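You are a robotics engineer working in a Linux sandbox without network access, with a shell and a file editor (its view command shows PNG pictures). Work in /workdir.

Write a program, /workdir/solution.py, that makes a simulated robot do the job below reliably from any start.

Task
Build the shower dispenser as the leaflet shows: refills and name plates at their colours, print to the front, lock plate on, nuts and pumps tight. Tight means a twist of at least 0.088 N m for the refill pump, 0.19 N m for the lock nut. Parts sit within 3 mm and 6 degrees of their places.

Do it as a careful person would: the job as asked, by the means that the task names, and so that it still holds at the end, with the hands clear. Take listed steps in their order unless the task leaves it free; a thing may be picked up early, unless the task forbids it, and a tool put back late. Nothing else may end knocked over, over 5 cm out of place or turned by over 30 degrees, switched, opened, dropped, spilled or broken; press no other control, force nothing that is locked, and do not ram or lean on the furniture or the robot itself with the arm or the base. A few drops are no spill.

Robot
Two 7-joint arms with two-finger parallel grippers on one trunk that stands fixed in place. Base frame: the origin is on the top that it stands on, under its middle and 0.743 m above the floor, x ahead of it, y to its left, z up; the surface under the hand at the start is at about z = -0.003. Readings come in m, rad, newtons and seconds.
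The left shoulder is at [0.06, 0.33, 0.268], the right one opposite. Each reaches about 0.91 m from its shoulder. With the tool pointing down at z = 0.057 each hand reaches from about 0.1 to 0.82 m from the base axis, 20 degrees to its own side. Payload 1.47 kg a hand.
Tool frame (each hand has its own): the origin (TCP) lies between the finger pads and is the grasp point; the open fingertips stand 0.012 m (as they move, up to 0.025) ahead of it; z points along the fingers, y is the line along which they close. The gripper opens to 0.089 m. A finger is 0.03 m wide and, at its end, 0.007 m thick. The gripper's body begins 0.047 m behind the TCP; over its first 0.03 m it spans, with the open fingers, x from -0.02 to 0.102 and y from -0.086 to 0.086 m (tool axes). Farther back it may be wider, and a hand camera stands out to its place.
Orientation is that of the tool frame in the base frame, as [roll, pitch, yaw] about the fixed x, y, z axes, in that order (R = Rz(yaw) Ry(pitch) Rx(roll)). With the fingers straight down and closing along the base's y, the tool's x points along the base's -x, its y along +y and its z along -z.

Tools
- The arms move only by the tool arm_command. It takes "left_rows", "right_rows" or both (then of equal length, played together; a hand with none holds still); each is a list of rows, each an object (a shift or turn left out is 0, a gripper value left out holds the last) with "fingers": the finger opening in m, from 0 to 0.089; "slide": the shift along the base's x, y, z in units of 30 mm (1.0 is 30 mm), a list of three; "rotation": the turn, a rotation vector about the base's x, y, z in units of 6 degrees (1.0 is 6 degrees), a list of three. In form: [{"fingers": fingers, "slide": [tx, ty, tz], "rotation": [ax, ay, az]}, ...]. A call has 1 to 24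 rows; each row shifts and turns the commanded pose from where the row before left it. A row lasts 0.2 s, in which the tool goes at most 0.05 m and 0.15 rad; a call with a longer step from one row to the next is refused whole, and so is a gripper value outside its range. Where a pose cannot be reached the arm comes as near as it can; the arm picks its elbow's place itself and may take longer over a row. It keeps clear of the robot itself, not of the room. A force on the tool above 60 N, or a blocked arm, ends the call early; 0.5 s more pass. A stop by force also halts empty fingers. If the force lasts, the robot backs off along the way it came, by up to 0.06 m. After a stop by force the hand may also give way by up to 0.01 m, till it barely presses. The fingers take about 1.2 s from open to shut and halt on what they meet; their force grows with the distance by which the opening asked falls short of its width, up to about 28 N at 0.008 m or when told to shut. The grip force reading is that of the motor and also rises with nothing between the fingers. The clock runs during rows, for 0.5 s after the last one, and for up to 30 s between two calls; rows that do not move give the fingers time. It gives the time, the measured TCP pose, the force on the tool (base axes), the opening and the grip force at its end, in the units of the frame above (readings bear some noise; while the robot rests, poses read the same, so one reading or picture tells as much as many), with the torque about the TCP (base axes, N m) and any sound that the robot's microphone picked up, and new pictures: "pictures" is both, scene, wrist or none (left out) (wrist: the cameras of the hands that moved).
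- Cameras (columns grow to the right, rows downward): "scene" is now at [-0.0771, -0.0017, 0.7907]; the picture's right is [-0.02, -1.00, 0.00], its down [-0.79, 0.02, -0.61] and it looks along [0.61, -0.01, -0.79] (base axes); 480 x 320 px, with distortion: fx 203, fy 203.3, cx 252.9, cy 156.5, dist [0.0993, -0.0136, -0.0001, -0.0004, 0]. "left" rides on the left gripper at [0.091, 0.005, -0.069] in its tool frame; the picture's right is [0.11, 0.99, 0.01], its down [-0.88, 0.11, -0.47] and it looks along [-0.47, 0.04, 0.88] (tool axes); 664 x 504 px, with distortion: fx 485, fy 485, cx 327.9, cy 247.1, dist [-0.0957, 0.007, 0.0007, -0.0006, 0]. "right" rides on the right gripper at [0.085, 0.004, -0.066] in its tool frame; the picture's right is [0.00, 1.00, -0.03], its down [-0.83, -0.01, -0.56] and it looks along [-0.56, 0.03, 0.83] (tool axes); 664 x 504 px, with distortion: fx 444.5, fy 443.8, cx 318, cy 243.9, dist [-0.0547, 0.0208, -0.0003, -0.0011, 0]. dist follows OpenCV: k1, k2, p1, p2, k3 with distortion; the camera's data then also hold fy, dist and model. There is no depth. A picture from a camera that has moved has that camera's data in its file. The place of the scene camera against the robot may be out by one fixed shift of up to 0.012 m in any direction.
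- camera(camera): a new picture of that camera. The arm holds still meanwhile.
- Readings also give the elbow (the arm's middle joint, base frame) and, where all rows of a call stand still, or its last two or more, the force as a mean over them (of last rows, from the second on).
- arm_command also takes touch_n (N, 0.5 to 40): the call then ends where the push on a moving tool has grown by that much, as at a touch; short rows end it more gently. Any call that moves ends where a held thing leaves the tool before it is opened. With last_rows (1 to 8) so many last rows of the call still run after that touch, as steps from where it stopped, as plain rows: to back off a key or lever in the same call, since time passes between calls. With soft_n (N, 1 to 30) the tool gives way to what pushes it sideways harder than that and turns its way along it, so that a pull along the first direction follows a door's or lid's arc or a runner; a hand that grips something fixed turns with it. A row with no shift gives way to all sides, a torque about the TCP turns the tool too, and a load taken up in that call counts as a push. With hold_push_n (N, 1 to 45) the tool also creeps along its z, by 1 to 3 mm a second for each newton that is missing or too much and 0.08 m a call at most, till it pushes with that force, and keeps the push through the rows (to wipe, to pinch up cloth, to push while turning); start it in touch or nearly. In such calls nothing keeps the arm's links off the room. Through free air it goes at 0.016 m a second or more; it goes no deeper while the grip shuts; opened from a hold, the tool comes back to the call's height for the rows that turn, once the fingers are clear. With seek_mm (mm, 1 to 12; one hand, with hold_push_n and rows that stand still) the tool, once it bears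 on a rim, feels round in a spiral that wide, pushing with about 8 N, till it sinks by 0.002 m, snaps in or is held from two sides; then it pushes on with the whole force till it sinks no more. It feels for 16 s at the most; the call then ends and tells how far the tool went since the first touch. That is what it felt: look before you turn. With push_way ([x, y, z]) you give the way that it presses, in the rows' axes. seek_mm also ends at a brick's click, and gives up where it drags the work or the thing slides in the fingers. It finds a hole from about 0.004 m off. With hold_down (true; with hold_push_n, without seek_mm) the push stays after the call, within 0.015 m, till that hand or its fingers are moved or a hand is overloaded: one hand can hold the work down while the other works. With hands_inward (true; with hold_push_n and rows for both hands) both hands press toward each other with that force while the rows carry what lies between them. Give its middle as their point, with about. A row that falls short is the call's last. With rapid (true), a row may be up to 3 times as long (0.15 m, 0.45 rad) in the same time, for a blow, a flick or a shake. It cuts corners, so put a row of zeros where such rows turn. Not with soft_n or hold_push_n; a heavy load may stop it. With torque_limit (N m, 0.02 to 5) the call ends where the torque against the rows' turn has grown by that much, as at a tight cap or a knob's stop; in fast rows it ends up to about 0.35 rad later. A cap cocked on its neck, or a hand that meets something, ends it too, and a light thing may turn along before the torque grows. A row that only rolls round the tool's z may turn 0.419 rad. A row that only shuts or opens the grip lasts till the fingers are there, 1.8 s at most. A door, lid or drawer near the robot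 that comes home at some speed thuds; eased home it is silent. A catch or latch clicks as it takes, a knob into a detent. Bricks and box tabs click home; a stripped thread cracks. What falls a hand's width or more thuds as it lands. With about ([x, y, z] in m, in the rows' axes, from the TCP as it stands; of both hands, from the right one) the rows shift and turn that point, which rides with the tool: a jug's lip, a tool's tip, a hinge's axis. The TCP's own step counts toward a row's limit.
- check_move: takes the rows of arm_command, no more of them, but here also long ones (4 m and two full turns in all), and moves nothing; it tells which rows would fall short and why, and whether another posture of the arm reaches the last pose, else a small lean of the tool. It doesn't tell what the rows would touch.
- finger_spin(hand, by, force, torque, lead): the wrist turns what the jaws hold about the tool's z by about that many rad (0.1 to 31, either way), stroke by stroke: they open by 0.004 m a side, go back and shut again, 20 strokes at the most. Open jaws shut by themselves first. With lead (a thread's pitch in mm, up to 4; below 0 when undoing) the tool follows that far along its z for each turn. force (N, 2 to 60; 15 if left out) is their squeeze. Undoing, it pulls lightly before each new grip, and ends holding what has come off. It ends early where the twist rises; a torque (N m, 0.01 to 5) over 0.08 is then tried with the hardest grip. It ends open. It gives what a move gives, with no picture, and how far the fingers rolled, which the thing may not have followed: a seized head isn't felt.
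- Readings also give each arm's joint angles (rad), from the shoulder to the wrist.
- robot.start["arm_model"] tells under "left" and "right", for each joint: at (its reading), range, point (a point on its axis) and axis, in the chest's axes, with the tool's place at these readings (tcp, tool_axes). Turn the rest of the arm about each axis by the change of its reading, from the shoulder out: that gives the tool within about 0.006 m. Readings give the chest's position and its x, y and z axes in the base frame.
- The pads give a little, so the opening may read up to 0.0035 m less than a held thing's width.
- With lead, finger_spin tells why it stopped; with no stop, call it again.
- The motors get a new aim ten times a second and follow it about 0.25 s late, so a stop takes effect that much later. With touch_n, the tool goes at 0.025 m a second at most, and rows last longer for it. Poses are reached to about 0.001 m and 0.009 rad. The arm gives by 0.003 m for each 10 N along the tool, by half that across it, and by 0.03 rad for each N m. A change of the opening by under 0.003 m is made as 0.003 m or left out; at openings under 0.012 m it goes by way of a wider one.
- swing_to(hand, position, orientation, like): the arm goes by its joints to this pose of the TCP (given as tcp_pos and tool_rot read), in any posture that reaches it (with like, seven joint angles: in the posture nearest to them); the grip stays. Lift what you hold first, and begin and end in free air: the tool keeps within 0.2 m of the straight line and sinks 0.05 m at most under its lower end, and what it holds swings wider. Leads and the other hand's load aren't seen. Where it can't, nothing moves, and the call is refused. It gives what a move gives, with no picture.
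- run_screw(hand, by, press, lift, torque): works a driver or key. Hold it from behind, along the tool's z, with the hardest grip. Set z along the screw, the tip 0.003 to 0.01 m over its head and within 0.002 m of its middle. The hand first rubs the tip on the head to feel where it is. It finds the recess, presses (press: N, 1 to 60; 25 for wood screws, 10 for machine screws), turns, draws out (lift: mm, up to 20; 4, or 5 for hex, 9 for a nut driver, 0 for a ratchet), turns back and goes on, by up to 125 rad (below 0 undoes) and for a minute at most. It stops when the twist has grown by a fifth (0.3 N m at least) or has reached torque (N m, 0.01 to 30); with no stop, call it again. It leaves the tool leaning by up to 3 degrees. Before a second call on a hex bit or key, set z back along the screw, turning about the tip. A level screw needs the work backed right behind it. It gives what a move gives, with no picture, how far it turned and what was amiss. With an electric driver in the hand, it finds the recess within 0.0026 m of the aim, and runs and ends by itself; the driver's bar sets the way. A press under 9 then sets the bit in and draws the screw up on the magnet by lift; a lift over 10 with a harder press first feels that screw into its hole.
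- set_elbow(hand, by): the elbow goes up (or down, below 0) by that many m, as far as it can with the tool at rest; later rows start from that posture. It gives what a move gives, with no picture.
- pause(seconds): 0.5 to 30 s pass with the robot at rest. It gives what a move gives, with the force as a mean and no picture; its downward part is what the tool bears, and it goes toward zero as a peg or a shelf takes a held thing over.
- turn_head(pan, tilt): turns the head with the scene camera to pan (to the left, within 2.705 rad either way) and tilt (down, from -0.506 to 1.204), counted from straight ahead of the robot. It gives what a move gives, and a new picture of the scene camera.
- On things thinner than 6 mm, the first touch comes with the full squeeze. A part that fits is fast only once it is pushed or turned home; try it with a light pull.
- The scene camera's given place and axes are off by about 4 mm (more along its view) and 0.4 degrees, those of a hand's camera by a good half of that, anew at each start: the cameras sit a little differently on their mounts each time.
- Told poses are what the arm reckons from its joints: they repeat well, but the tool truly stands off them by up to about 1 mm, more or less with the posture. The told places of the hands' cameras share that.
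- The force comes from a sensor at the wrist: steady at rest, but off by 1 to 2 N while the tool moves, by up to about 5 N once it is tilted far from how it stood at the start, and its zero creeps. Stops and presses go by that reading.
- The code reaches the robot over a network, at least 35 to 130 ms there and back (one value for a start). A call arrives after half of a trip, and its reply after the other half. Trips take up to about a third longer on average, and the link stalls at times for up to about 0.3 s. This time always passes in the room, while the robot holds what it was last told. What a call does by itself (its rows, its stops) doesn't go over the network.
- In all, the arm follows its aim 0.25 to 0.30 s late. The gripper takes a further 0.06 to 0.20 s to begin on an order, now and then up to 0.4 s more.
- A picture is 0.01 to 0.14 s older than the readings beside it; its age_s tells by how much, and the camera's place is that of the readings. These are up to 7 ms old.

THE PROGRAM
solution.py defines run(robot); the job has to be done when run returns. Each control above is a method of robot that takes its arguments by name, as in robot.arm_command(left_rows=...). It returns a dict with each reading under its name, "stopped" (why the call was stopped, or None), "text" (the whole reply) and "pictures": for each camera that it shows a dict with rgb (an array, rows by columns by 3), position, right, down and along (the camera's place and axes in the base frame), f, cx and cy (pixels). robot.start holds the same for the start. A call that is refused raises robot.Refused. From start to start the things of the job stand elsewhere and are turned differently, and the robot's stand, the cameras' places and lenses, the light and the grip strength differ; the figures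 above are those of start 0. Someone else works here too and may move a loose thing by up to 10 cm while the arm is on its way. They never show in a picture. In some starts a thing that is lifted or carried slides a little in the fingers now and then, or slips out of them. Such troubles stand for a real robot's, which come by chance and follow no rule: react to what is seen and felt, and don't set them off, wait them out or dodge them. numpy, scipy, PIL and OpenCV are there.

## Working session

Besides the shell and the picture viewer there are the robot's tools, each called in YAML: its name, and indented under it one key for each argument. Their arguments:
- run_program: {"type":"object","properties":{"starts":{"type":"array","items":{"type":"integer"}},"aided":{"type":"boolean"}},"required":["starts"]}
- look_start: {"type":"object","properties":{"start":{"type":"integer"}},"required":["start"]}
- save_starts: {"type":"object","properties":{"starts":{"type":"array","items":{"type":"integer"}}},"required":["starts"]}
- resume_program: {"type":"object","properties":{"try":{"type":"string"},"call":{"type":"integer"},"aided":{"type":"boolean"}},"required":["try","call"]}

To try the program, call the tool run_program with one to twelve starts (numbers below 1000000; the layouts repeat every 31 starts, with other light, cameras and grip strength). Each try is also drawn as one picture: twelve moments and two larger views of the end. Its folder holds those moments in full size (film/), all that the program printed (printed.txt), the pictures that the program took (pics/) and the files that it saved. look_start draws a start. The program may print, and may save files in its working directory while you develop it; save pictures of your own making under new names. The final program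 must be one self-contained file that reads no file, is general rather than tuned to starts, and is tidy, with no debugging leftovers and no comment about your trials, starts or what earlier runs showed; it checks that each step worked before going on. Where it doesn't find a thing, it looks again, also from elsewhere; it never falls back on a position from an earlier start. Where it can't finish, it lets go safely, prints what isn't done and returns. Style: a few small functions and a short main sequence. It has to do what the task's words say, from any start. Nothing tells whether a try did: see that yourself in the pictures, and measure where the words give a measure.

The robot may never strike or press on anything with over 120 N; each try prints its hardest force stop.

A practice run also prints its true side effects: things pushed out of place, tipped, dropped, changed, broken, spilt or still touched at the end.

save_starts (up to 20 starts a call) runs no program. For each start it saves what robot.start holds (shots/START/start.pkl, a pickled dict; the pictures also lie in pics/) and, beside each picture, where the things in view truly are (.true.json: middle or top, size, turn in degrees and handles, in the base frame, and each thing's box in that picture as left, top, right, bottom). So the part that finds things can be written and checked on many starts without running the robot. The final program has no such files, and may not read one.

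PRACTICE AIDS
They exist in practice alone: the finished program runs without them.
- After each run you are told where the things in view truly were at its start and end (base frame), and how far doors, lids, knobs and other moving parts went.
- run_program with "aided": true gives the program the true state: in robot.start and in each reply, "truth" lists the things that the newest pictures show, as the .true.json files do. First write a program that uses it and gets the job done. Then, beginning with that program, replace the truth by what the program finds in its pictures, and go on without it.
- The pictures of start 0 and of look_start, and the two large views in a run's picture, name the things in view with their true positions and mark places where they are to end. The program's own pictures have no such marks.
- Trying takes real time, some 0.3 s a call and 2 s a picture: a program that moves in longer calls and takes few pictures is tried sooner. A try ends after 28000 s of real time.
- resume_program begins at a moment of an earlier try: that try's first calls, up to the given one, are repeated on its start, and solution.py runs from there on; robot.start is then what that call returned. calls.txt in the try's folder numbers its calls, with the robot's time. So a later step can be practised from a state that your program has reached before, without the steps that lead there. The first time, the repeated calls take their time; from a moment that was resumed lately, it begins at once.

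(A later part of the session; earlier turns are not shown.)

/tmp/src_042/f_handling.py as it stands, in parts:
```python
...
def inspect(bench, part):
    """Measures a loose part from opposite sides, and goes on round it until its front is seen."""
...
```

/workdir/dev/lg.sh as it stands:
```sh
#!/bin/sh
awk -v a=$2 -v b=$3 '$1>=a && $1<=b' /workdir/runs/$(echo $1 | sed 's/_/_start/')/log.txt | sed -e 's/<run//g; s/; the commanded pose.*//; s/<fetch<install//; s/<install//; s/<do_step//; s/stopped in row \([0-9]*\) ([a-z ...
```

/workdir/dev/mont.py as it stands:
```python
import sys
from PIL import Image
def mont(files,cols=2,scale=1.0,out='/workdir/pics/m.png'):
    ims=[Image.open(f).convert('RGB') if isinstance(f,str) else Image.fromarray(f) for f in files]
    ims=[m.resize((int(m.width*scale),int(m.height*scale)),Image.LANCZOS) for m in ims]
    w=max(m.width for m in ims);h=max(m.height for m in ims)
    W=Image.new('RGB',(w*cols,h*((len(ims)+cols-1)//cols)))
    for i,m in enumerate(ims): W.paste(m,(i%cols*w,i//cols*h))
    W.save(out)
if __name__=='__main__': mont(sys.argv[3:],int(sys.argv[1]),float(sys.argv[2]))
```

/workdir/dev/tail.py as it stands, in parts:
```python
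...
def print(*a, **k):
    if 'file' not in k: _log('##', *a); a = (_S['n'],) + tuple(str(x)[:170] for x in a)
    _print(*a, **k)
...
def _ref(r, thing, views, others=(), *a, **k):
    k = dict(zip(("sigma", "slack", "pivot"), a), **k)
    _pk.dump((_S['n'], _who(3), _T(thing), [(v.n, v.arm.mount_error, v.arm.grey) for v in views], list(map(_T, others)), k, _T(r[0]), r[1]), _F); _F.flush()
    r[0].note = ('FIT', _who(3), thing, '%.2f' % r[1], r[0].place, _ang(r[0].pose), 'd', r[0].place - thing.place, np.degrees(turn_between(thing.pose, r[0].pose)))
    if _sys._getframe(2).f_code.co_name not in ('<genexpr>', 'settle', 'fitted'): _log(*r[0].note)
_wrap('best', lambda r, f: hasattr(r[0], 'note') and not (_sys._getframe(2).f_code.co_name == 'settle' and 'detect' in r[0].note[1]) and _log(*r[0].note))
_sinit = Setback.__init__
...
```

```bash
cd /workdir && sed -i "s/not in ('<genexpr>', 'settle', 'fitted'): _log/not in ('<genexpr>', 'settle', 'fitted'): _log/; s/and 'detect' in r\[0\].note\[1\])/and ('detect' in r[0].note[1] or 'find_rest' in r[0].note[1]))/" dev/tail.py && cat >> /tmp/x.txt <<E
E
PYTHONPATH=dev python3 -B -c "
from ed import *
import inspect, ed; print(inspect.getsource(ed))"
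F='fly<\|picture<\|grip<look\|FIT find_rest\|take_stock pump\|sight_stand\|FIT survey\|SETBACK\|FREED\|find_seated'
sh dev/lg.sh 042_7 560 1000 150 | grep -v "$F" | grep "##\|RELAY\|PLAN\|thud\|grip<pick\|FIT pick\|set_down" | head -60
```

```text
def sub(f,*pairs):
    p='/workdir/'+(f if '/' in f else 'src/'+f);s=open(p).read()
    for a,b in zip(pairs[::2],pairs[1::2]):
        assert s.count(a)==1,(s.count(a),a)
        s=s.replace(a,b)
    open(p,'w').write(s)
def between(f,a,b,new):
    p='/workdir/'+(f if '/' in f else 'src/'+f);s=open(p).read();i=s.index(a);j=s.index(b,i) if b else len(s)
    open(p,'w').write(s[:i]+new+s[j:])

560 1231 FIT see_load<set_down<free_hands brass nut 0.76 [519.4 -212.9 210.4] [-120. 0.2] d [-0. -0. 0.] [0. 0. 0.]
560 1231 FIT see_load<set_down<free_hands brass nut 0.83 [519.1 -212.9 210.3] [-120. 3.7] d [-0.3 0. -0.1] [0.9 3.5 0. ]
561 1240 move<descend<set_down r [511.2 -210.7 43.7] y164.9 F [0.8, 0.2, -1.7] T -0.05 w26.7 
562 1242 set_down<free_hands<take_stock r [511.2 -210.8 36.2] y164.9 F [1.2, 0.8, -1.3] T -0.09 w26.7 STOP6 touch
563 1244 grip<let_go<set_down r [511.2 -210.9 36.1] y164.9 F [1.1, 0.6, -1.4] T -0.09 w50.8 
600 1312 RELAY (array([596. , -204. , 13.9]), array([-180., 90.])) dt151.6
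600 1312 PLAN ('right', 'brass nut', array([90. , 34.4]), [(array([12. , 51.2]), '-1.5'), (array([12. , 51.2]), '1.7')]) dt151.6
603 1346 grip<pick r [519. -218.8 220.3] y-90.0 F [0.0, 0.5, -1.6] T -0.03 w50.8 
606 1354 FIT pick brass nut 0.83 [519.7 -211.1 19.5] [-0.1 0. ] d [0.6 -0.3 0. ] [0. 0. 0.]
607 1356 grip<pick r [519.1 -218.8 54.7] y-90.1 F [0.3, 0.1, -1.0] T 0.01 w36.9 
609 1359 grip<pick r [519.7 -219. 34.9] y-90.1 F [0.0, 0.2, -1.2] T 0.0 w27.6 
615 1370 FIT see_load<set_down brass nut 0.87 [596.2 -203.7 214.2] [180. 89.9] d [-0.1 -0. -1.2] [0. -0. -0.]
615 1370 FIT see_load<set_down brass nut 0.87 [596.1 -203.9 214.9] [-180. 89.6] d [-0.2 -0.2 2.5] [0.5 -0. 0. ]
616 1380 move<descend<set_down r [596.2 -219.8 31. ] y89.7 F [0.0, 0.0, -1.1] T -0.04 w27.6 STOP8 touch
616 1380 ## Once more, as STOP8 touch
621 1390 FIT see_load<set_down<free_hands brass nut 0.81 [519.9 -211.3 210.6] [-0. 0.] d [0.2 -0. -2.4] [0. -0. 0.]
621 1390 FIT see_load<set_down<free_hands brass nut 0.85 [520. -210.8 210.4] [-0. 0.5] d [0.3 0.5 10.5] [-0.4 0. 0. ]
622 1399 move<descend<set_down r [519.7 -217.5 42.3] y-90.1 F [0.3, 0.1, -1.8] T 0.01 w27.6 
623 1401 set_down<free_hands<take_stock r [519.4 -217.6 35.2] y-90.1 F [0.2, -0.3, -1.5] T 0.01 w27.6 STOP6 touch
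624 1402 grip<let_go<set_down r [519.4 -217.6 35.2] y-90.1 F [0.4, 0.1, -1.6] T 0.02 w51.5 
661 1476 RELAY (array([596. , -204. , 13.9]), array([0., 90.])) dt153.1
661 1476 PLAN ('right', 'brass nut', array([-105. , 34.4]), [(array([12. , 51.2]), '-2.4'), (array([12. , 51.2]), '1.8')]) dt153.1
664 1510 grip<pick r [513.5 -214.7 220.3] y-134.8 F [0.6, 0.3, -1.5] T 0.01 w50.8 
667 1518 FIT pick brass nut 0.84 [519.6 -210.9 19.6] [120.1 0. ] d [0.9 -1.7 0. ] [0. 0. 0.]
668 1520 grip<pick r [513.3 -214.8 55. ] y-134.8 F [0.7, 0.4, -1.3] T 0.01 w36.9 
670 1523 grip<pick r [514. -216.3 34.7] y-134.8 F [0.8, 0.1, -1.0] T 0.02 w26.7 
671 1524 ## Once more, as the brass nut slipped out of the fingers.
708 1595 RELAY (array([596. , -204. , 13.9]), array([0., 90.])) dt151.6
708 1595 PLAN ('right', 'brass nut', array([-105. , 34.4]), [(array([12. , 51.2]), '-2.4'), (array([12. , 51.2]), '1.8')]) dt151.6
711 1629 grip<pick r [514.7 -215. 220.4] y-134.9 F [0.6, 0.4, -1.2] T 0.0 w51.5 
714 1637 FIT pick brass nut 0.83 [521.5 -211. 19.5] [120.1 0. ] d [1.1 -1.9 0. ] [0. 0. 0.]
715 1638 grip<pick r [514.9 -214.8 54.4] y-134.9 F [0.3, 0.7, -1.1] T -0.04 w37.5 
717 1642 grip<pick r [515.8 -216.9 34.6] y-134.9 F [0.6, 0.4, -1.5] T 0.0 w26.7 
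726 1656 FIT see_load<set_down brass nut 0.65 [595.6 -203.9 214.3] [-0.2 89.8] d [-0.4 0.2 11.1] [0. -0. -0.]
726 1656 FIT see_load<set_down brass nut 0.76 [595.9 -203.1 212.8] [-0.2 87.7] d [-0. 1.1 0.6] [2.1 -0. -0. ]
727 1666 move<descend<set_down r [594.5 -219.6 34.8] y110.5 F [-0.3, 0.2, -2.0] T -0.05 w26.7 STOP8 touch
727 1666 ## Once more, as STOP8 touch
735 1680 FIT see_load<set_down<free_hands brass nut 0.62 [522.2 -211. 209.3] [120.1 0.1] d [0.2 -0.2 2.3] [-0. 0. 0.]
735 1680 FIT see_load<set_down<free_hands brass nut 0.73 [522.2 -211. 208.9] [120.2 2.8] d [0.2 -0.2 9. ] [-2.1 2.1 0. ]
736 1689 move<descend<set_down r [517.3 -215.4 43.2] y-134.8 F [0.4, 0.7, -1.7] T -0.04 w26.7 
737 1691 set_down<free_hands<take_stock r [517.5 -214.9 37.4] y-134.7 F [0.6, 0.7, -1.8] T -0.03 w26.7 STOP6 touch
738 1692 grip<let_go<set_down r [517.6 -214.9 37.5] y-134.7 F [0.5, 0.6, -1.2] T -0.03 w50.8 
775 1763 RELAY (array([596. , -204. , 13.9]), array([-180., 90.])) dt150.4
775 1763 PLAN ('right', 'brass nut', array([75. , 34.4]), [(array([12. , 51.2]), '2.4'), (array([12. , 51.2]), '1.8')]) dt150.4
778 1801 grip<pick r [515.8 -204.7 220.7] y165.0 F [1.1, 1.1, -0.7] T -0.15 w50.8 
781 1809 FIT pick brass nut 0.82 [524.2 -209.2 19.4] [-119.9 0. ] d [0.7 -2.7 0. ] [0. 0. 0.]
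782 1811 grip<pick r [516.4 -204.5 54.7] y165.0 F [1.1, 1.3, -1.1] T -0.15 w36.9 
784 1814 grip<pick r [517.2 -207.3 34.2] y165.0 F [1.0, 1.2, -0.8] T -0.16 w26.7 
790 1822 FIT see_load<set_down brass nut 0.82 [595.9 -204. 213.3] [-180. 89.7] d [-0.1 0.1 5.9] [0. 0. -0.]
790 1822 FIT see_load<set_down brass nut 0.77 [595.9 -204.1 214.5] [-180. 89.7] d [-0.1 -0. 1.1] [0.6 0. -0. ]
791 1831 move<descend<set_down r [594.5 -218.7 34.7] y110.7 F [-0.4, 0.4, -1.0] T -0.06 w26.7 STOP8 touch
791 1831 ## Once more, as STOP8 touch
796 1838 FIT see_load<set_down<free_hands brass nut 0.65 [524.1 -209.7 209.2] [-120.2 0.2] d [-0. -0. 2.3] [0. 0. 0.]
796 1838 FIT see_load<set_down<free_hands brass nut 0.82 [525. -210. 208.6] [-120.2 4.2] d [1. -0.4 8.8] [1. 3.9 0. ]
797 1847 move<descend<set_down r [517.1 -207.6 43.1] y165.2 F [1.4, 1.3, -1.5] T -0.16 w26.7 
798 1849 set_down<free_hands<take_stock r [517.2 -207.7 35.9] y165.2 F [1.0, 1.4, -1.1] T -0.13 w26.7 STOP5 touch
799 1850 grip<let_go<set_down r [517.2 -207.8 35.9] y165.1 F [1.0, 1.1, -1.2] T -0.13 w50.8 
836 1920 RELAY (array([596. , -204. , 13.9]), array([-180., 90.])) dt145.9
836 1920 PLAN ('right', 'brass nut', array([75. , 34.4]), [(array([12. , 51.2]), '2.4'), (array([12. , 51.2]), '1.8')]) dt145.9
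839 1957 grip<pick r [517.8 -206.3 220.4] y165.0 F [0.6, 1.3, -1.1] T -0.15 w50.8 
```

```bash
cd /workdir && F='fly<\|picture<\|grip<look\|FIT find_rest\|take_stock pump\|sight_stand\|FIT survey\|SETBACK\|FREED\|find_seated'
grep -n DEVDROP runs/042_start5/log.txt runs/042_start10/log.txt runs/042_start14/log.txt; sh dev/lg.sh 042_5 395 520 150 | grep -v "$F" | head -50; echo; sh dev/lg.sh 042_10 330 385 150 | grep -v 'fly<\|picture<\|grip<look\|take_stock pump\|sight_stand\|FIT survey\|SETBACK\|FREED\|find_seated' | head -40
```

```text
runs/042_start5/log.txt:316:318 657 DEVDROP brass nut
runs/042_start10/log.txt:331:334 682 DEVDROP brass nut
runs/042_start14/log.txt:430:419 825 DEVDROP brass nut
395 841 move<wind_up<screw l [467.6 -153.7 134. ] y161.3 F [0.3, -0.4, 0.3] T -0.01 w30.8 
396 844 roll<wind_up<screw l [467.8 -153.4 133.7] y86.6 F [0.3, 0.2, 0.1] T 0.0 w30.8 
397 846 grip<clamp<screw l [467.7 -153.7 133.5] y86.0 F [0.2, 0.5, 0.1] T 0.01 w25.3 
398 851 roll<screw<fasten l [467. -154.2 132.5] y172.6 F [-1.5, -1.9, 0.6] T 0.02 w25.3 
399 852 roll<screw<fasten l [467.1 -154.1 132.5] y160.8 F [-1.4, -1.9, 0.1] T 0.01 w25.3 
400 853 grip<wind_up<screw l [468.2 -153.6 133.6] y161.3 F [0.4, -0.2, -0.2] T -0.01 w30.4 
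401 854 move<wind_up<screw l [468. -153.8 133.9] y161.3 F [0.4, -0.7, 0.2] T 0.0 w30.4 
402 858 roll<wind_up<screw l [467.7 -153.8 133.4] y85.5 F [0.2, 0.2, 0.4] T 0.0 w30.4 
403 860 grip<clamp<screw l [467.7 -153.5 133.2] y85.5 F [1.5, -0.6, -2.3] T 0.0 w24.8 
404 867 roll<screw<fasten l [466.6 -154.3 131.9] y172.5 F [-2.1, 0.2, -5.1] T 0.01 w24.8 
405 868 roll<screw<fasten l [466.6 -154.2 131.9] y161.2 F [-3.1, 0.0, -5.3] T 0.01 w24.8 
406 870 grip<wind_up<screw l [466.2 -154.2 131.1] y161.2 F [0.1, -0.3, 0.3] T 0.0 w30.8 
407 872 move<wind_up<screw l [467.5 -153.4 134.4] y161.2 F [0.1, -0.3, -0.3] T 0.0 w30.8 
408 875 roll<wind_up<screw l [467.5 -154.3 134.2] y86.0 F [0.0, 0.4, 0.3] T 0.0 w30.8 
409 876 grip<clamp<screw l [467. -154.3 134.2] y85.9 F [-1.4, -1.4, 0.1] T -0.01 w25.5 
410 883 roll<screw<fasten l [467.1 -154.1 133.1] y172.4 F [-2.7, 0.3, 0.3] T 0.01 w25.5 
411 884 roll<screw<fasten l [467.1 -154.2 133.1] y160.8 F [-2.9, 0.3, -0.1] T 0.01 w25.5 
412 886 grip<wind_up<screw l [467.9 -153.9 134.3] y161.1 F [0.4, -0.3, -0.1] T 0.0 w30.4 
413 887 move<wind_up<screw l [467.9 -154. 134.3] y161.1 F [0.3, -0.4, -0.1] T 0.0 w30.4 
414 890 roll<wind_up<screw l [467.7 -153.9 133.8] y85.9 F [0.4, 0.2, 0.0] T 0.0 w30.4 
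415 891 grip<clamp<screw l [466.9 -154. 133.9] y85.8 F [-2.4, 2.3, 0.9] T -0.01 w24.8 
416 898 roll<screw<fasten l [466.8 -154.3 133.1] y172.4 F [-1.7, -1.9, 0.1] T 0.01 w24.8 
417 898 roll<screw<fasten l [466.8 -154.3 133.1] y161.1 F [-2.1, -1.8, 0.0] T 0.01 w24.8 
418 900 grip<wind_up<screw l [467.9 -153.8 134.3] y161.3 F [0.8, -2.3, -0.2] T -0.04 w30.4 
419 901 move<wind_up<screw l [467.9 -154.1 134.3] y161.4 F [-0.1, -1.2, -0.3] T -0.01 w30.8 
420 904 roll<wind_up<screw l [467.6 -153.2 133.4] y86.1 F [0.5, 0.6, -0.1] T 0.0 w30.8 
421 905 grip<clamp<screw l [467.2 -153.4 133.7] y86.0 F [-2.1, 1.8, 0.9] T -0.02 w25.5 
422 908 roll<screw<fasten l [468.1 -154. 133.3] y9.9 F [0.9, 0.6, 0.1] T -0.03 w25.5 STOP9 torque
423 910 grip<tighten<screw l [468.1 -154. 133.2] y9.9 F [-0.2, 1.4, 0.1] T -0.01 w25.3 
424 910 roll<tighten<screw l [468.1 -154.1 133.2] y8.9 F [0.2, 0.2, -0.2] T 0.05 w25.3 
425 911 roll<tighten<screw l [468.1 -154.1 133.2] y7.5 F [0.3, 0.4, 0.2] T 0.06 w25.3 
426 912 roll<tighten<screw l [468.1 -154.1 133.2] y6.1 F [0.0, 0.4, 0.0] T 0.07 w25.3 
427 913 roll<tighten<screw l [468.1 -154.1 133.2] y4.6 F [-0.2, 0.1, 0.0] T 0.13 w25.3 
428 914 roll<tighten<screw l [468.1 -154.1 133.2] y3.2 F [-0.1, 0.3, 0.3] T 0.13 w25.3 
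429 915 roll<tighten<screw l [468.1 -154.2 133.2] y1.9 F [0.8, 0.2, 0.0] T 0.18 w25.3 
430 916 roll<tighten<screw l [468.1 -154.2 133.2] y0.5 F [1.0, -0.9, -0.2] T 0.1 w25.3 
431 917 roll<tighten<screw l [468.1 -154.2 133.2] y-0.9 F [0.9, -0.4, 0.2] T 0.18 w25.3 
432 918 roll<tighten<screw l [468.1 -154.2 133.2] y-2.4 F [-0.5, 0.6, 0.7] T 0.28 w25.3 
434 920 roll<tighten<screw l [468.1 -154.3 133.2] y-3.8 F [0.5, 0.0, 0.0] T 0.28 w25.3 
436 922 grip<wind_up<screw l [467.4 -155. 133. ] y-4.0 F [-1.4, -1.9, -0.4] T 0.01 w29.7 
437 923 move<wind_up<screw l [467.1 -154.5 133.5] y-4.0 F [-1.1, -2.2, -1.3] T 0.0 w29.7 
438 925 roll<wind_up<screw l [467. -154.5 134.4] y86.2 F [0.6, 0.1, 0.1] T -0.01 w29.9 
439 926 grip<clamp<screw l [467.1 -154.4 134.5] y86.1 F [1.3, -2.8, 0.1] T 0.0 w25.5 
440 927 roll<screw<fasten l [467.2 -153.4 134.3] y85.1 F [-0.5, 1.7, 0.8] T -0.15 w25.3 STOP2 torque
441 929 grip<tighten<screw l [467.2 -153.4 134.3] y85.6 F [-0.6, 3.6, 1.2] T -0.05 w25.3 
442 930 roll<tighten<screw l [467.2 -153.6 134.3] y84.4 F [-0.5, 2.9, 0.6] T 0.18 w24.8 
443 930 roll<tighten<screw l [467.2 -153.6 134.3] y83.0 F [-0.9, 2.9, 0.8] T 0.2 w24.8 
445 932 roll<tighten<screw l [467.2 -153.7 134.3] y81.7 F [-0.6, 3.3, 0.5] T 0.18 w24.8 
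446 933 roll<tighten<screw l [467.2 -153.7 134.3] y80.3 F [-0.7, 3.0, 0.3] T 0.24 w24.8 
448 936 roll<tighten<screw l [467.2 -153.7 134.3] y79.0 F [0.2, 0.8, -0.1] T 0.21 w24.8 

330 674 grip<pick l [449.5 245.6 51.7] y105.0 F [0.2, -0.6, -0.7] T 0.02 w38.1 
331 676 pick l [449.9 245.3 30.9] y105.0 F [0.2, -0.8, -0.6] T 0.02 w38.1 
332 677 grip<pick l [449.8 245.2 31. ] y105.0 F [0.2, -0.6, -0.5] T 0.01 w27.3 
334 682 DEVDROP brass nut
335 683 run<<module> l [590.1 90.7 225.2] y113.6 F [0.1, -0.8, -0.7] T 0.01 w37.5 
335 683 TEXT ['heard: thud']
336 686 grip l [590. 90.6 225.2] y114.1 F [0.0, -0.7, -0.5] T 0.02 w0.0 
336 686 ## Once more, as the brass nut slipped out of the fingers.
368 728 SEATED brass nut False
368 728 FIT detect<find_parts<take_stock brass nut 0.83 [532.9 265.5 0.8] [-0.1 0. ] d [-1.1 1.5 -0.1] [0. 0. -0.1]
368 728 FIT detect<find_parts<take_stock brass nut 0.65 [454.8 72.5 -0.1] [-0.1 0. ] d [0.8 0.5 -0.9] [0. 0. -0.1]
368 728 SURVEY ['pump', 'pump', 'pump', 'brass nut', 'brass nut'] dt20
374 768 FIT find_rest<inspect brass nut 0.62 [454.2 73.9 -0.9] [-6.9 0. ] d [-0.6 1.4 -0.8] [0. 0. 0.]
374 768 FIT find_rest<inspect brass nut 0.59 [454.2 74. -1. ] [-6.9 0. ] d [-0.6 1.5 -0.9] [0. 0. 0.1]
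374 768 FIT find_rest<inspect brass nut 0.62 [454.2 73.9 -0.9] [-6.9 0. ] d [-0.6 1.4 -0.8] [0. 0. 0.]
374 768 FIT find_rest<inspect brass nut 0.57 [454.3 74. -1.2] [0.1 0. ] d [0.1 0. -0.3] [0. 0. 0.1]
374 768 FIT find_rest<inspect brass nut 0.57 [454.2 74.3 -1.1] [120.1 0. ] d [-0. 0.4 -0.2] [0. 0. 0.1]
374 768 FIT find_rest<inspect brass nut 0.50 [454.3 75.4 -2.7] [-120. 0.] d [0.1 1.5 -1.8] [0. 0. -0.]
374 768 FIT find_rest<inspect brass nut 0.58 [454.8 83.1 10.2] [-2.1 90. ] d [0.6 -0.9 1.1] [0. -0. -2.1]
374 768 FIT find_rest<inspect brass nut 0.68 [449. 81.6 7.1] [31.4 76.4] d [-0.2 -1. -2. ] [-11.9 -6.5 1.5]
374 768 FIT find_rest<inspect brass nut 0.47 [446.4 78.1 9.6] [57.6 90. ] d [0.9 -0.9 0.4] [0. -0. -2.4]
374 768 FIT find_rest<inspect brass nut 0.46 [441.8 72.5 10.6] [90.1 90. ] d [-2.4 -1.4 1.5] [-0. -0. 0.1]
374 768 FIT find_rest<inspect brass nut 0.47 [447.4 71.5 6.5] [122.8 90. ] d [1.9 2.6 -2.6] [-0. 0. 2.8]
374 768 FIT find_rest<inspect brass nut 0.48 [450.5 65.9 9.1] [154.2 90. ] d [1.3 0.7 -0.1] [0. 0. 4.2]
374 768 FIT find_rest<inspect brass nut 0.55 [454.2 63.1 10.1] [178.5 90. ] d [-0.1 -0.8 1. ] [-0. -0. -1.5]
374 768 FIT find_rest<inspect brass nut 0.55 [459.4 64.9 8.9] [-149.1 90. ] d [0.2 -0.3 -0.2] [0. -0. 0.9]
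374 768 FIT find_rest<inspect brass nut 0.41 [462.5 67.8 9. ] [-124.6 90. ] d [-0.4 -1.1 -0.2] [-0. -0. -4.6]
374 768 FIT find_rest<inspect brass nut 0.43 [466.9 74.6 8.7] [-89.8 90. ] d [2.6 0.7 -0.4] [-0. -0. 0.2]
374 768 FIT find_rest<inspect brass nut 0.55 [464.1 80.9 9.4] [-55.7 90. ] d [1.1 2. 0.3] [0. 0. 4.3]
374 768 FIT find_rest<inspect brass nut 0.54 [461.6 82.4 10.9] [-30.5 90. ] d [2.3 -0.2 1.7] [-0. 0. -0.5]
374 768 FIT find_rest<inspect brass nut 0.57 [454.3 73.6 19.2] [0.1 0. ] d [0.1 -0.4 -0. ] [0. 0. 0.1]
374 768 FIT find_rest<inspect brass nut 0.52 [454.3 73.8 18.9] [120.1 0. ] d [0.1 -0.1 -0.3] [0. 0. 0.1]
374 768 FIT find_rest<inspect brass nut 0.55 [454.3 73.8 18.8] [-119.9 0. ] d [0. -0.1 -0.4] [-0. 0. 0.1]
374 768 RELAY (array([380. , -300. , 12.9]), array([-45., 0.])) dt21.3
374 768 PLAN ('right', 'brass nut', array([-135., 0.]), [(array([12. , 51.5]), '1.6'), (array([12. , 51.5]), '1.5')]) dt21.3
378 803 grip<pick r [453.8 73.7 220.2] y134.9 F [0.3, -0.5, 0.7] T -0.04 w51.9 
379 810 move<descend<pick r [454.5 73.4 53.9] y134.9 F [0.5, -0.3, 0.7] T -0.02 w51.9 
381 811 FIT pick brass nut 0.29 [450.6 78.4 19.2] [0.1 0. ] d [-3.8 4.8 0. ] [0. 0. 0.]
381 811 ## Once more, as the brass nut is not where it was expected.
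```

```bash
cd /workdir && cat dev/rv.py | head -30; python3 -B dev/rv.py 042_10 374 v381; grep "##" runs/042_start5/log.txt | cut -c1-150 | head -20; sh dev/lg.sh 042_5 318 394 150 | grep -v 'fly<\|picture<\|grip<look\|take_stock pump\|sight_stand\|FIT survey\|SETBACK\|FREED\|find_seated\|find_rest' | head -30
```

```text
import sys,pickle,glob,time; sys.path.insert(0,'/workdir/dev')
from mont import mont
from types import SimpleNamespace as NS
for f in sorted(glob.glob('/workdir/src/*.py')): exec(open(f).read())
np.set_printoptions(precision=2,suppress=True,linewidth=200)
def stream(p):
    f=open(p,'rb')
    while True:
        try: yield pickle.load(f)
        except Exception: return
class Run:
    def __init__(s,name):
        s.d=glob.glob('/workdir/runs/'+name.replace('_','_start') if 'start' not in name else name)[0]
        s.V={v[0]:v for v in stream(s.d+'/views.pkl')};s.F=list(stream(s.d+'/fits.pkl'));s.c={}
        s.cal={}
        for f in s.F:
            for n,m,g in f[3]: s.cal[s.V[n][3]]=(m,g)
    def view(s,n,m=None,g=None):
        _,pic,png,name,pose,w,tr=s.V[n]
        if m is None: m,g=s.cal[name]
        v=View(dict(pic,rgb=cv2.imdecode(png,1)),NS(pose=pose,width=w,mount_error=m,grey=g,name=name));v.n=n;v.truth=tr
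        return v
    def fit(s,f):
        n,who,t,vs,oth,k,res,sh=f
        return NS(n=n,who=who,thing=Thing(*t),views=[s.view(*v) for v in vs],others=[Thing(*o) for o in oth],k=k,res=Thing(*res),share=sh)
    def at(s,n): return [s.fit(f) for f in s.F if f[0]==n]
def overlay(v,things,others=(),size=500,pad=15,focus=None):
    UV=[]
    for t in things:
        P,_=outline(t.shape,apply(inv(t.pose),v.pose[:3,3]),2);P=apply(t.pose,P);UV.append(v.pixels(P[v.sees(P,[o for o in others if norm(o.place-t.place)>6])]))
320 660 ## Once more, as the brass nut slipped out of the fingers.
508 1100 ## Once more, as the brass nut slipped out of the fingers.
554 1213 ## Once more, as the brass nut is not where it was expected.
598 1329 ## Once more, as the brass nut is not where it was expected.
635 1406 ## Once more, as no brass nut is to be seen.
673 1506 ## Once more, as no brass nut is to be seen.
711 1610 ## Once more, as no brass nut is to be seen.
756 1754 ## Once more, as the brass nut is not where it was expected.
800 1871 ## Stopped, as the brass nut is not where it was expected. Not fitted: brass nut, pump, pump, pump.
800 1871 ## clock 1870.7 cpu 631
318 657 DEVDROP brass nut
319 658 run<<module> l [450.9 161.1 221.6] y132.7 F [0.4, 0.2, -0.3] T 0.0 w34.7 
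319 658 TEXT ['heard: thud']
320 660 grip l [450.7 161.3 221.7] y132.7 F [0.4, -0.1, 0.1] T 0.0 w0.0 
320 660 ## Once more, as the brass nut slipped out of the fingers.
352 710 SEATED brass nut False
352 710 FIT detect<find_parts<take_stock brass nut 0.89 [505.5 203.9 -3.1] [-0.1 0. ] d [-0.5 -0.1 0.1] [0. 0. -0.1]
352 710 FIT detect<find_parts<take_stock brass nut 0.88 [447.1 242.6 -6.2] [-0. 0.] d [-0.9 0.6 -3.1] [0. 0. -0.]
352 710 SURVEY ['pump', 'pump', 'pump', 'brass nut', 'brass nut'] dt20
359 750 PLAN ('left', 'brass nut', array([-150., 0.]), [(array([12., 49.]), '1.8'), (array([12., 49.]), '-1.1')]) dt0.0
361 765 grip<pick l [506. 203.8 220. ] y89.8 F [0.5, 0.3, 0.2] T -0.01 w48.8 
362 773 move<descend<pick l [505.7 204.1 46.3] y89.8 F [0.3, 0.7, 0.0] T 0.0 w48.8 
364 774 FIT pick brass nut 0.78 [506.4 203.7 -2.1] [-120. 0.] d [0.4 -0.4 0. ] [0. 0. 0.]
365 775 grip<pick l [505.7 204.1 46.6] y89.8 F [0.4, 0.5, 0.1] T 0.0 w34.7 
366 777 pick l [506. 204. 24.9] y89.8 F [0.1, 0.4, 0.0] T 0.0 w34.7 
367 779 grip<pick l [506.7 203.9 25. ] y89.8 F [0.4, 0.5, 0.2] T 0.0 w24.8 
371 786 FIT see_load<take_aim<insert brass nut 0.76 [392.5 -127.7 195. ] [40. 0.1] d [-0.1 0. -0. ] [-0. 0. 0.]
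371 786 FIT see_load<take_aim<insert brass nut 0.82 [392.2 -128. 195.2] [40. 1.3] d [-0.3 -0.3 0.2] [-1.3 0.5 0. ]
373 791 move<descend<insert l [468.2 -154.1 160.9] y-110.0 F [0.3, 0.0, -0.4] T 0.0 w24.8 
375 793 FIT see_load<take_aim<insert brass nut 0.76 [468.1 -153.8 134.5] [40. 0.1] d [-0.1 0. 3.3] [-0. 0. 0.]
375 793 FIT see_load<take_aim<insert brass nut 0.91 [468.1 -153.7 134. ] [40. 1.2] d [-0.1 0.1 -0.2] [-1.2 0.4 0. ]
376 797 insert l [467.9 -154.4 139.5] y-110.1 F [0.5, -1.2, -2.2] T 0.0 w24.8 STOP12 touch
377 799 grip<let_go<insert l [468.5 -154.2 139.7] y-110.1 F [0.1, -0.2, 0.3] T 0.0 w48.8 
380 803 grip<screw<fasten l [467.7 -154. 220.3] y-80.0 F [0.1, 0.3, 0.0] T 0.0 w36.8 
381 807 move<descend<screw l [468.1 -154.1 134.3] y-80.0 F [0.5, 0.3, 0.1] T 0.01 w36.8 
382 808 grip<wind_up<screw l [468.2 -154.3 134.5] y-80.0 F [0.7, 0.6, 0.1] T 0.01 w30.8 
383 809 move<wind_up<screw l [468.2 -154.2 134.5] y-80.0 F [0.7, 0.3, -0.2] T 0.0 w30.8 
384 812 roll<wind_up<screw l [467.1 -153.9 134. ] y85.2 F [0.3, 0.5, 0.1] T 0.0 w30.8 
385 813 grip<clamp<screw l [467.6 -153.9 134.2] y84.8 F [0.4, 0.2, 0.5] T 0.01 w25.3 
386 820 roll<screw<fasten l [467.8 -154.1 133.4] y172.4 F [1.2, -0.4, -1.9] T -0.02 w25.3 
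```

View /workdir/pics/m.png

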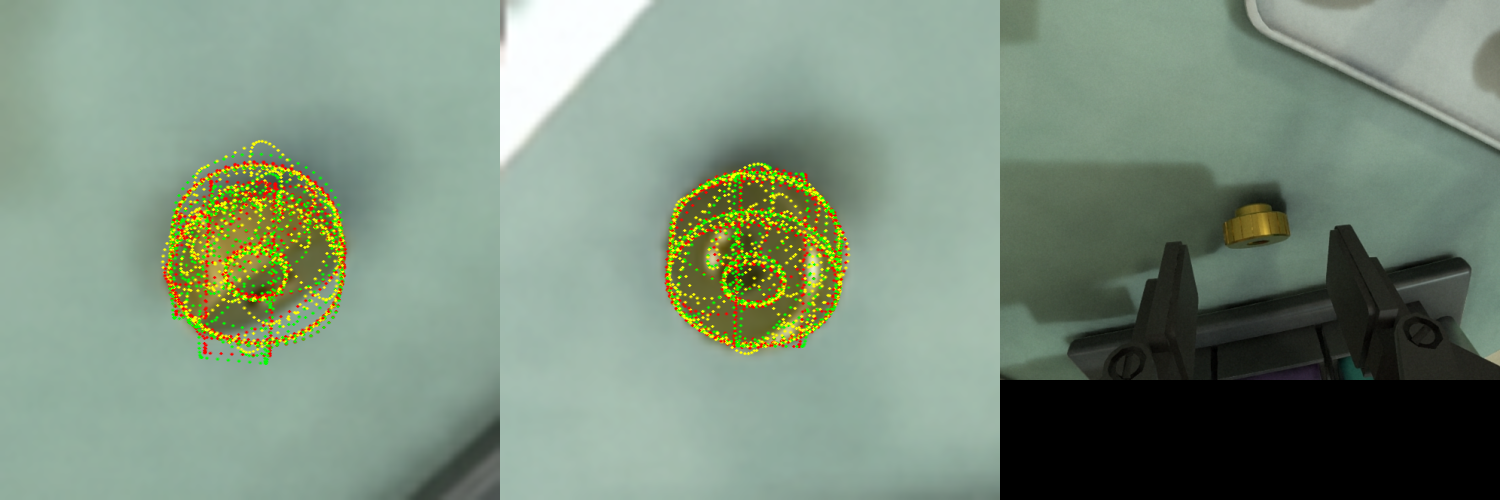

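```bash
cd /workdir && F='fly<\|picture<\|grip<look\|take_stock pump\|sight_stand\|FIT survey\|SETBACK\|FREED\|find_seated\|find_rest'; sh dev/lg.sh 042_5 470 510 150 | grep -v "$F" | grep -v "tighten\|wind_up" | head -30; echo; sh dev/lg.sh 042_14 419 660 150 | grep -v "$F" | head -60
```

```text
471 1003 FIT pick brass nut 0.66 [446.8 242.3 11.5] [0. 0.] d [0.2 -0.5 0. ] [0. 0. 0.]
472 1005 grip<pick r [446.4 242.6 47. ] y150.1 F [0.9, -1.2, 0.3] T 0.0 w34.7 
473 1006 pick r [447. 242.2 24.7] y150.1 F [0.8, -1.2, 0.3] T -0.01 w34.7 
474 1008 grip<pick r [447. 242.3 24.9] y150.1 F [0.9, -1.3, 0.6] T 0.0 w24.8 
478 1014 FIT see_load<set_down brass nut 0.79 [620.5 -108.2 209.6] [-134.8 0.1] d [-0. 0. 0.9] [0. -0.1 -0. ]
478 1014 FIT see_load<set_down brass nut 0.85 [620. -108.3 209. ] [-134.8 2.1] d [-0.5 -0. 0.3] [0.5 -2. -0. ]
479 1024 move<descend<set_down r [619.4 -107.8 27.5] y15.2 F [0.8, -1.1, -0.3] T 0.0 w24.8 
480 1026 set_down r [620.3 -107.7 21.3] y15.2 F [1.2, -0.8, 0.7] T -0.01 w24.8 STOP6 touch
481 1027 grip<let_go<set_down r [620.3 -107.7 21.3] y15.2 F [1.0, -1.0, 0.6] T -0.01 w48.8 
489 1039 RELAY (array([620. , -60. , 6.9]), array([0., 90.])) dt14.7
489 1039 PLAN ('right', 'brass nut', array([-105. , 34.4]), [(array([8.8, 49. ]), '-2.6'), (array([12., 49.]), '1.5')]) dt14.7
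492 1067 grip<pick r [613.1 -114.7 220.2] y-135.2 F [1.2, -1.5, 0.8] T 0.14 w48.8 
493 1074 move<descend<pick r [613.8 -114.5 42.6] y-135.2 F [1.2, -1.5, 0.8] T 0.15 w48.8 
495 1076 FIT pick brass nut 0.77 [619.6 -107.5 7.3] [120.1 0. ] d [0. 0.7 0. ] [0. 0. 0.]
496 1077 grip<pick r [613.5 -114.4 42.5] y-135.2 F [1.2, -1.5, 0.7] T 0.15 w34.7 
497 1079 pick r [613.1 -114.3 24.2] y-135.1 F [0.8, -1.7, 0.4] T 0.13 w34.7 
498 1080 grip<pick r [612.9 -114.1 24.1] y-135.2 F [1.0, -1.8, 0.4] T 0.15 w24.8 
500 1082 REFUSED swing_to {'hand': 'right', 'position': [(0.6175666842270837), (-0.07675973020445047), (0.2255923597500709)], 'orientation': [(2.69896
507 1096 FIT see_load<set_down brass nut 0.81 [619.9 -61.2 211.5] [-0. 90.] d [0.2 -0.1 -3. ] [0. -0. -0.]
507 1096 FIT see_load<set_down brass nut 0.79 [619.9 -61.4 212.1] [-0. 89.8] d [0.1 -0.2 0.6] [0.3 -0. -0. ]
508 1100 move<descend<set_down r [617.5 -77.2 175.3] y110.8 F [0.1, -1.5, 0.3] T 0.03 w0.0 STOP3 the held thing left the tool
508 1100 TEXT ['heard: thud']
508 1100 ## Once more, as the brass nut slipped out of the fingers.
509 1101 TEXT ['heard: thud, thud, thud, thud']

419 825 DEVDROP brass nut
420 826 run<<module> l [443.9 93.7 222.3] y129.2 F [0.3, 0.1, -0.1] T 0.0 w37.5 
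420 826 TEXT ['heard: thud']
421 828 grip l [443.9 93.8 222.5] y129.2 F [0.3, 0.1, -0.3] T 0.0 w0.0 
421 828 ## Once more, as the brass nut slipped out of the fingers.
452 869 SEATED brass nut False
452 869 FIT detect<find_parts<take_stock brass nut 0.85 [559. 114.4 -4.7] [-0.1 0. ] d [1. 0.4 -2.5] [0. 0. -0.1]
452 869 SURVEY ['pump', 'pump', 'pump', 'brass nut'] dt19
458 906 PLAN ('left', 'brass nut', array([-75. , 11.5]), [(array([12. , 51.6]), '1.1'), (array([12. , 51.6]), '-2.6')]) dt0.0
460 921 grip<pick l [562.4 116.5 220.5] y45.1 F [-0.2, 0.6, 0.1] T 0.01 w51.5 
461 929 move<descend<pick l [561.5 117.1 45. ] y45.1 F [0.3, 0.1, -0.1] T 0.0 w51.5 
463 930 FIT pick brass nut 0.73 [559.3 115.2 -5.1] [120.1 0. ] d [-0.1 0.5 0. ] [0. 0. 0.]
464 932 grip<pick l [561.7 117. 45.7] y45.1 F [0.3, 0.2, 0.1] T 0.01 w37.5 
465 934 pick l [561.7 116.7 24.5] y45.1 F [0.1, 0.6, 0.1] T 0.01 w37.5 
466 935 grip<pick l [561.8 116.7 24.6] y45.1 F [0.1, 0.5, 0.4] T 0.01 w27.9 
467 937 ## Once more, as the brass nut slipped out of the fingers.
498 974 SEATED brass nut False
498 974 FIT detect<find_parts<take_stock brass nut 0.79 [532.2 144.5 -9.3] [-0.1 0. ] d [0.2 0.5 -7.1] [0. 0. -0.1]
498 974 SURVEY ['pump', 'pump', 'pump', 'brass nut'] dt18
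504 1012 RELAY (array([596. , -276. , 9.9]), array([-0., 0.])) dt19.0
504 1012 PLAN ('right', 'brass nut', array([105., 0.]), [(array([5.3, 51.6]), '-0.5'), (array([12. , 51.6]), '-1.9')]) dt19.0
507 1042 grip<pick r [531.7 144.5 220. ] y15.2 F [-1.0, 0.2, 0.3] T 0.0 w52.1 
508 1050 move<descend<pick r [531.8 144.5 44.7] y15.2 F [-1.1, 0.3, 0.4] T 0.0 w52.1 
510 1051 FIT pick brass nut 0.64 [531.7 144.3 9.4] [120.2 0. ] d [-0.2 -0.3 0. ] [0. 0. 0.]
511 1052 grip<pick r [531.6 144.3 44.3] y15.2 F [-0.9, 0.1, 0.3] T 0.0 w38.1 
512 1054 pick r [531.6 144.4 31.3] y15.2 F [-0.9, 0.3, 1.7] T 0.0 w38.1 STOP2 touch
512 1054 ## Once more, as something is in the way to the brass nut.
542 1092 SEATED brass nut False
542 1092 FIT detect<find_parts<take_stock brass nut 0.77 [532.2 144.4 -9.3] [0. 0.] d [0.2 0.4 -7.1] [0. 0. 0.]
542 1092 SURVEY ['pump', 'pump', 'pump', 'brass nut'] dt17
548 1128 RELAY (array([596. , -276. , 9.9]), array([-45., 0.])) dt18.8
548 1128 PLAN ('right', 'brass nut', array([-15., 0.]), [(array([5.7, 51.6]), '-0.5'), (array([12. , 51.6]), '-0.6')]) dt18.8
551 1157 grip<pick r [531.9 144.6 219.8] y14.9 F [-1.3, 0.4, 0.4] T 0.0 w51.5 
552 1165 move<descend<pick r [531.9 145. 44.3] y14.9 F [-1.3, 0.1, 0.4] T 0.0 w51.5 
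554 1166 FIT pick brass nut 0.64 [531.9 144.4 9.5] [0.1 0. ] d [-0.2 -0.3 0. ] [0. 0. 0.]
555 1168 grip<pick r [531.9 145. 44.5] y14.9 F [-1.2, 0.2, 0.7] T 0.0 w37.5 
556 1169 pick r [532.2 144.8 31.1] y14.9 F [-1.7, -0.1, 1.7] T 0.0 w37.5 STOP2 touch
556 1169 ## Once more, as something is in the way to the brass nut.
586 1207 SEATED brass nut False
586 1207 FIT detect<find_parts<take_stock brass nut 0.79 [532.1 144.3 -9.5] [0. 0.] d [0.1 0.3 -7.3] [0. 0. 0.]
586 1207 SURVEY ['pump', 'pump', 'pump', 'brass nut'] dt18
592 1242 RELAY None dt13.4
592 1242 DEFER brass nut
598 1268 RELAY None dt13.3
598 1268 DEFER brass nut
604 1299 RELAY (array([500. , -276. , 9.9]), array([-45., 0.])) dt15.3
604 1299 PLAN ('left', 'brass nut', array([150. , 17.2]), [(array([1.6, 51.6]), '1.8'), (array([12. , 51.6]), '-2.4')]) dt15.3
606 1323 grip<pick l [532. 148.6 219.5] y89.9 F [0.3, 0.6, 0.0] T -0.04 w52.1 
607 1330 move<descend<pick l [532.1 148.4 44.3] y89.9 F [0.4, 0.6, 0.2] T -0.04 w52.1 
609 1332 FIT pick brass nut 0.53 [532.3 145.8 9.8] [-119.9 0. ] d [0.5 1.4 0. ] [0. 0. 0.]
610 1333 grip<pick l [532.1 148.5 44.6] y89.9 F [0.4, 0.6, 0.2] T -0.04 w38.1 
611 1334 pick l [532.3 150.3 25. ] y89.8 F [0.3, 0.4, 0.6] T -0.03 w38.1 
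612 1336 grip<pick l [532.3 150.4 24.8] y89.9 F [0.0, 0.5, 0.5] T -0.02 w27.6 
614 1338 REFUSED swing_to {'hand': 'left', 'position': [(0.48728537085591334), (-0.26159632743970573), (0.225262757123423)], 'orientation': [(3.141592
621 1351 FIT see_load<set_down brass nut 0.90 [500.3 -275.3 211.4] [-45.1 0.1] d [0. 0.1 -2.4] [0. 0. -0.]
621 1351 FIT see_load<set_down brass nut 0.92 [500.8 -275.4 211.1] [-45.1 0.1] d [0.5 -0.1 10.3] [0. 0.1 -0. ]
622 1361 move<descend<set_down l [495.8 -274.6 32.6] y164.9 F [0.1, 0.8, -0.7] T -0.05 w27.6 
623 1362 set_down l [496.3 -274.3 29.3] y164.9 F [0.0, 0.5, 0.0] T -0.03 w27.6 STOP4 touch
624 1364 grip<let_go<set_down l [496.3 -274.3 29.3] y164.9 F [0.3, 0.5, 0.0] T -0.04 w52.1 
632 1378 RELAY (array([596. , -276. , 7.6]), array([0., 90.])) dt41.3
```

```bash
cd /workdir && cat dev/t38.py dev/t41.py; tail -12 dev/rv.py
```

```text
from rv import *
import glob
ims=[]
def crop(v,p,r=22):
    c=v.pixels(p[None])[0];h=int(r*v.lens['f']/norm(v.pose[:3,3]-p))
    im=cv2.getRectSubPix(v.lens['rgb'],(2*h,2*h),tuple(map(float,c)))
    return cv2.resize((255*(im/255)**0.75).astype(np.uint8),(120,120),interpolation=cv2.INTER_AREA)
for d in sorted(glob.glob('../runs/02[4-8]_*')+glob.glob('../runs/034_*')):
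    name=d[8:].replace('start','')
    try: R=Run(name)
    except Exception: continue
    seen=set()
    for f in R.F:
        if f[2][0]=='nut' and f[0] not in seen and 'check_seat' in f[1]:
            seen.add(f[0]);F=R.fit(f)
            im=crop(F.views[0],F.res.core().mean(0));cv2.putText(im,name,(3,12),0,0.4,(255,0,0));ims.append(im)
print(len(ims));mont(ims,12)
from t20 import *
import rv
def show(b,p):
    if not p: return print('  None')
    print('  ',p.arm.name,p.part,p.part.place.round(),ang(p.part.pose),'to',(p.mate.pose@p.seat)[:3,3].round(),ang(p.mate.pose@p.seat),[(round(float(jaw_room(b,p,P)[0]),1),'%.1f'%p.arm.wrist(P@p.grasp),ang(P@p.grasp).tolist()) for P in (p.part.pose,p.mate.pose@p.seat)])
rv.inspect=lambda *a:None
for a in sys.argv[1:]:
    name,k,n=a.split(':');b=bench_at(name,int(k));survey(b);find_parts(b)
    job=[j for j in b.steps[3] if j.part in b.wanted][0];F=b.R.at(int(n))[0]
    print(a,[(t.place.round().tolist(),ang(t.pose).tolist()) for t in b.loose if t.kind=='nut'])
    part=min((t for t in b.loose if t.kind=='nut'),key=lambda t:norm(t.place-F.thing.place))
    s,fit=find_rest(part,F.views,F.others);part.pose=s.pose;print('  rest',s.place.round(1),ang(s.pose),'%.2f'%fit,'table %.1f'%b.table)
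    for _ in range(5):
        t0=time.time()
        if p:=to_seat(b,[part],job): show(b,p);break
        p=choose_relay(b,part,job) or make_room(b,part);show(b,p);print('  %.0fs'%(time.time()-t0),flush=True)
        if not p: break
        p.part.pose=p.mate.pose@p.seat
    im=cv2.resize((255*(im/255)**0.75).astype(np.uint8),None,fx=z,fy=z,interpolation=cv2.INTER_CUBIC)
    for u,c in zip(UV,[(255,0,0),(0,255,0),(255,255,0)]*9):
        for p in (u-lo+.5)*z-.5: cv2.circle(im,tuple(np.round(p*16).astype(int)),14,c,-1,cv2.LINE_AA,4)
    return im
if __name__=='__main__':
    ims=[]
    for a in sys.argv[1:]:
        if '_' in a: R=Run(a);continue
        if a[0]=='v': ims.append(cv2.resize(R.view(int(a[1:])).lens['rgb'],(500,380),interpolation=cv2.INTER_AREA));continue
        F=R.at(int(a))
        for v in F[0].views[-3:]: ims.append(overlay(v,[f.res for f in F],F[-1].others,focus=0,pad=30))
    mont(ims,3)
```

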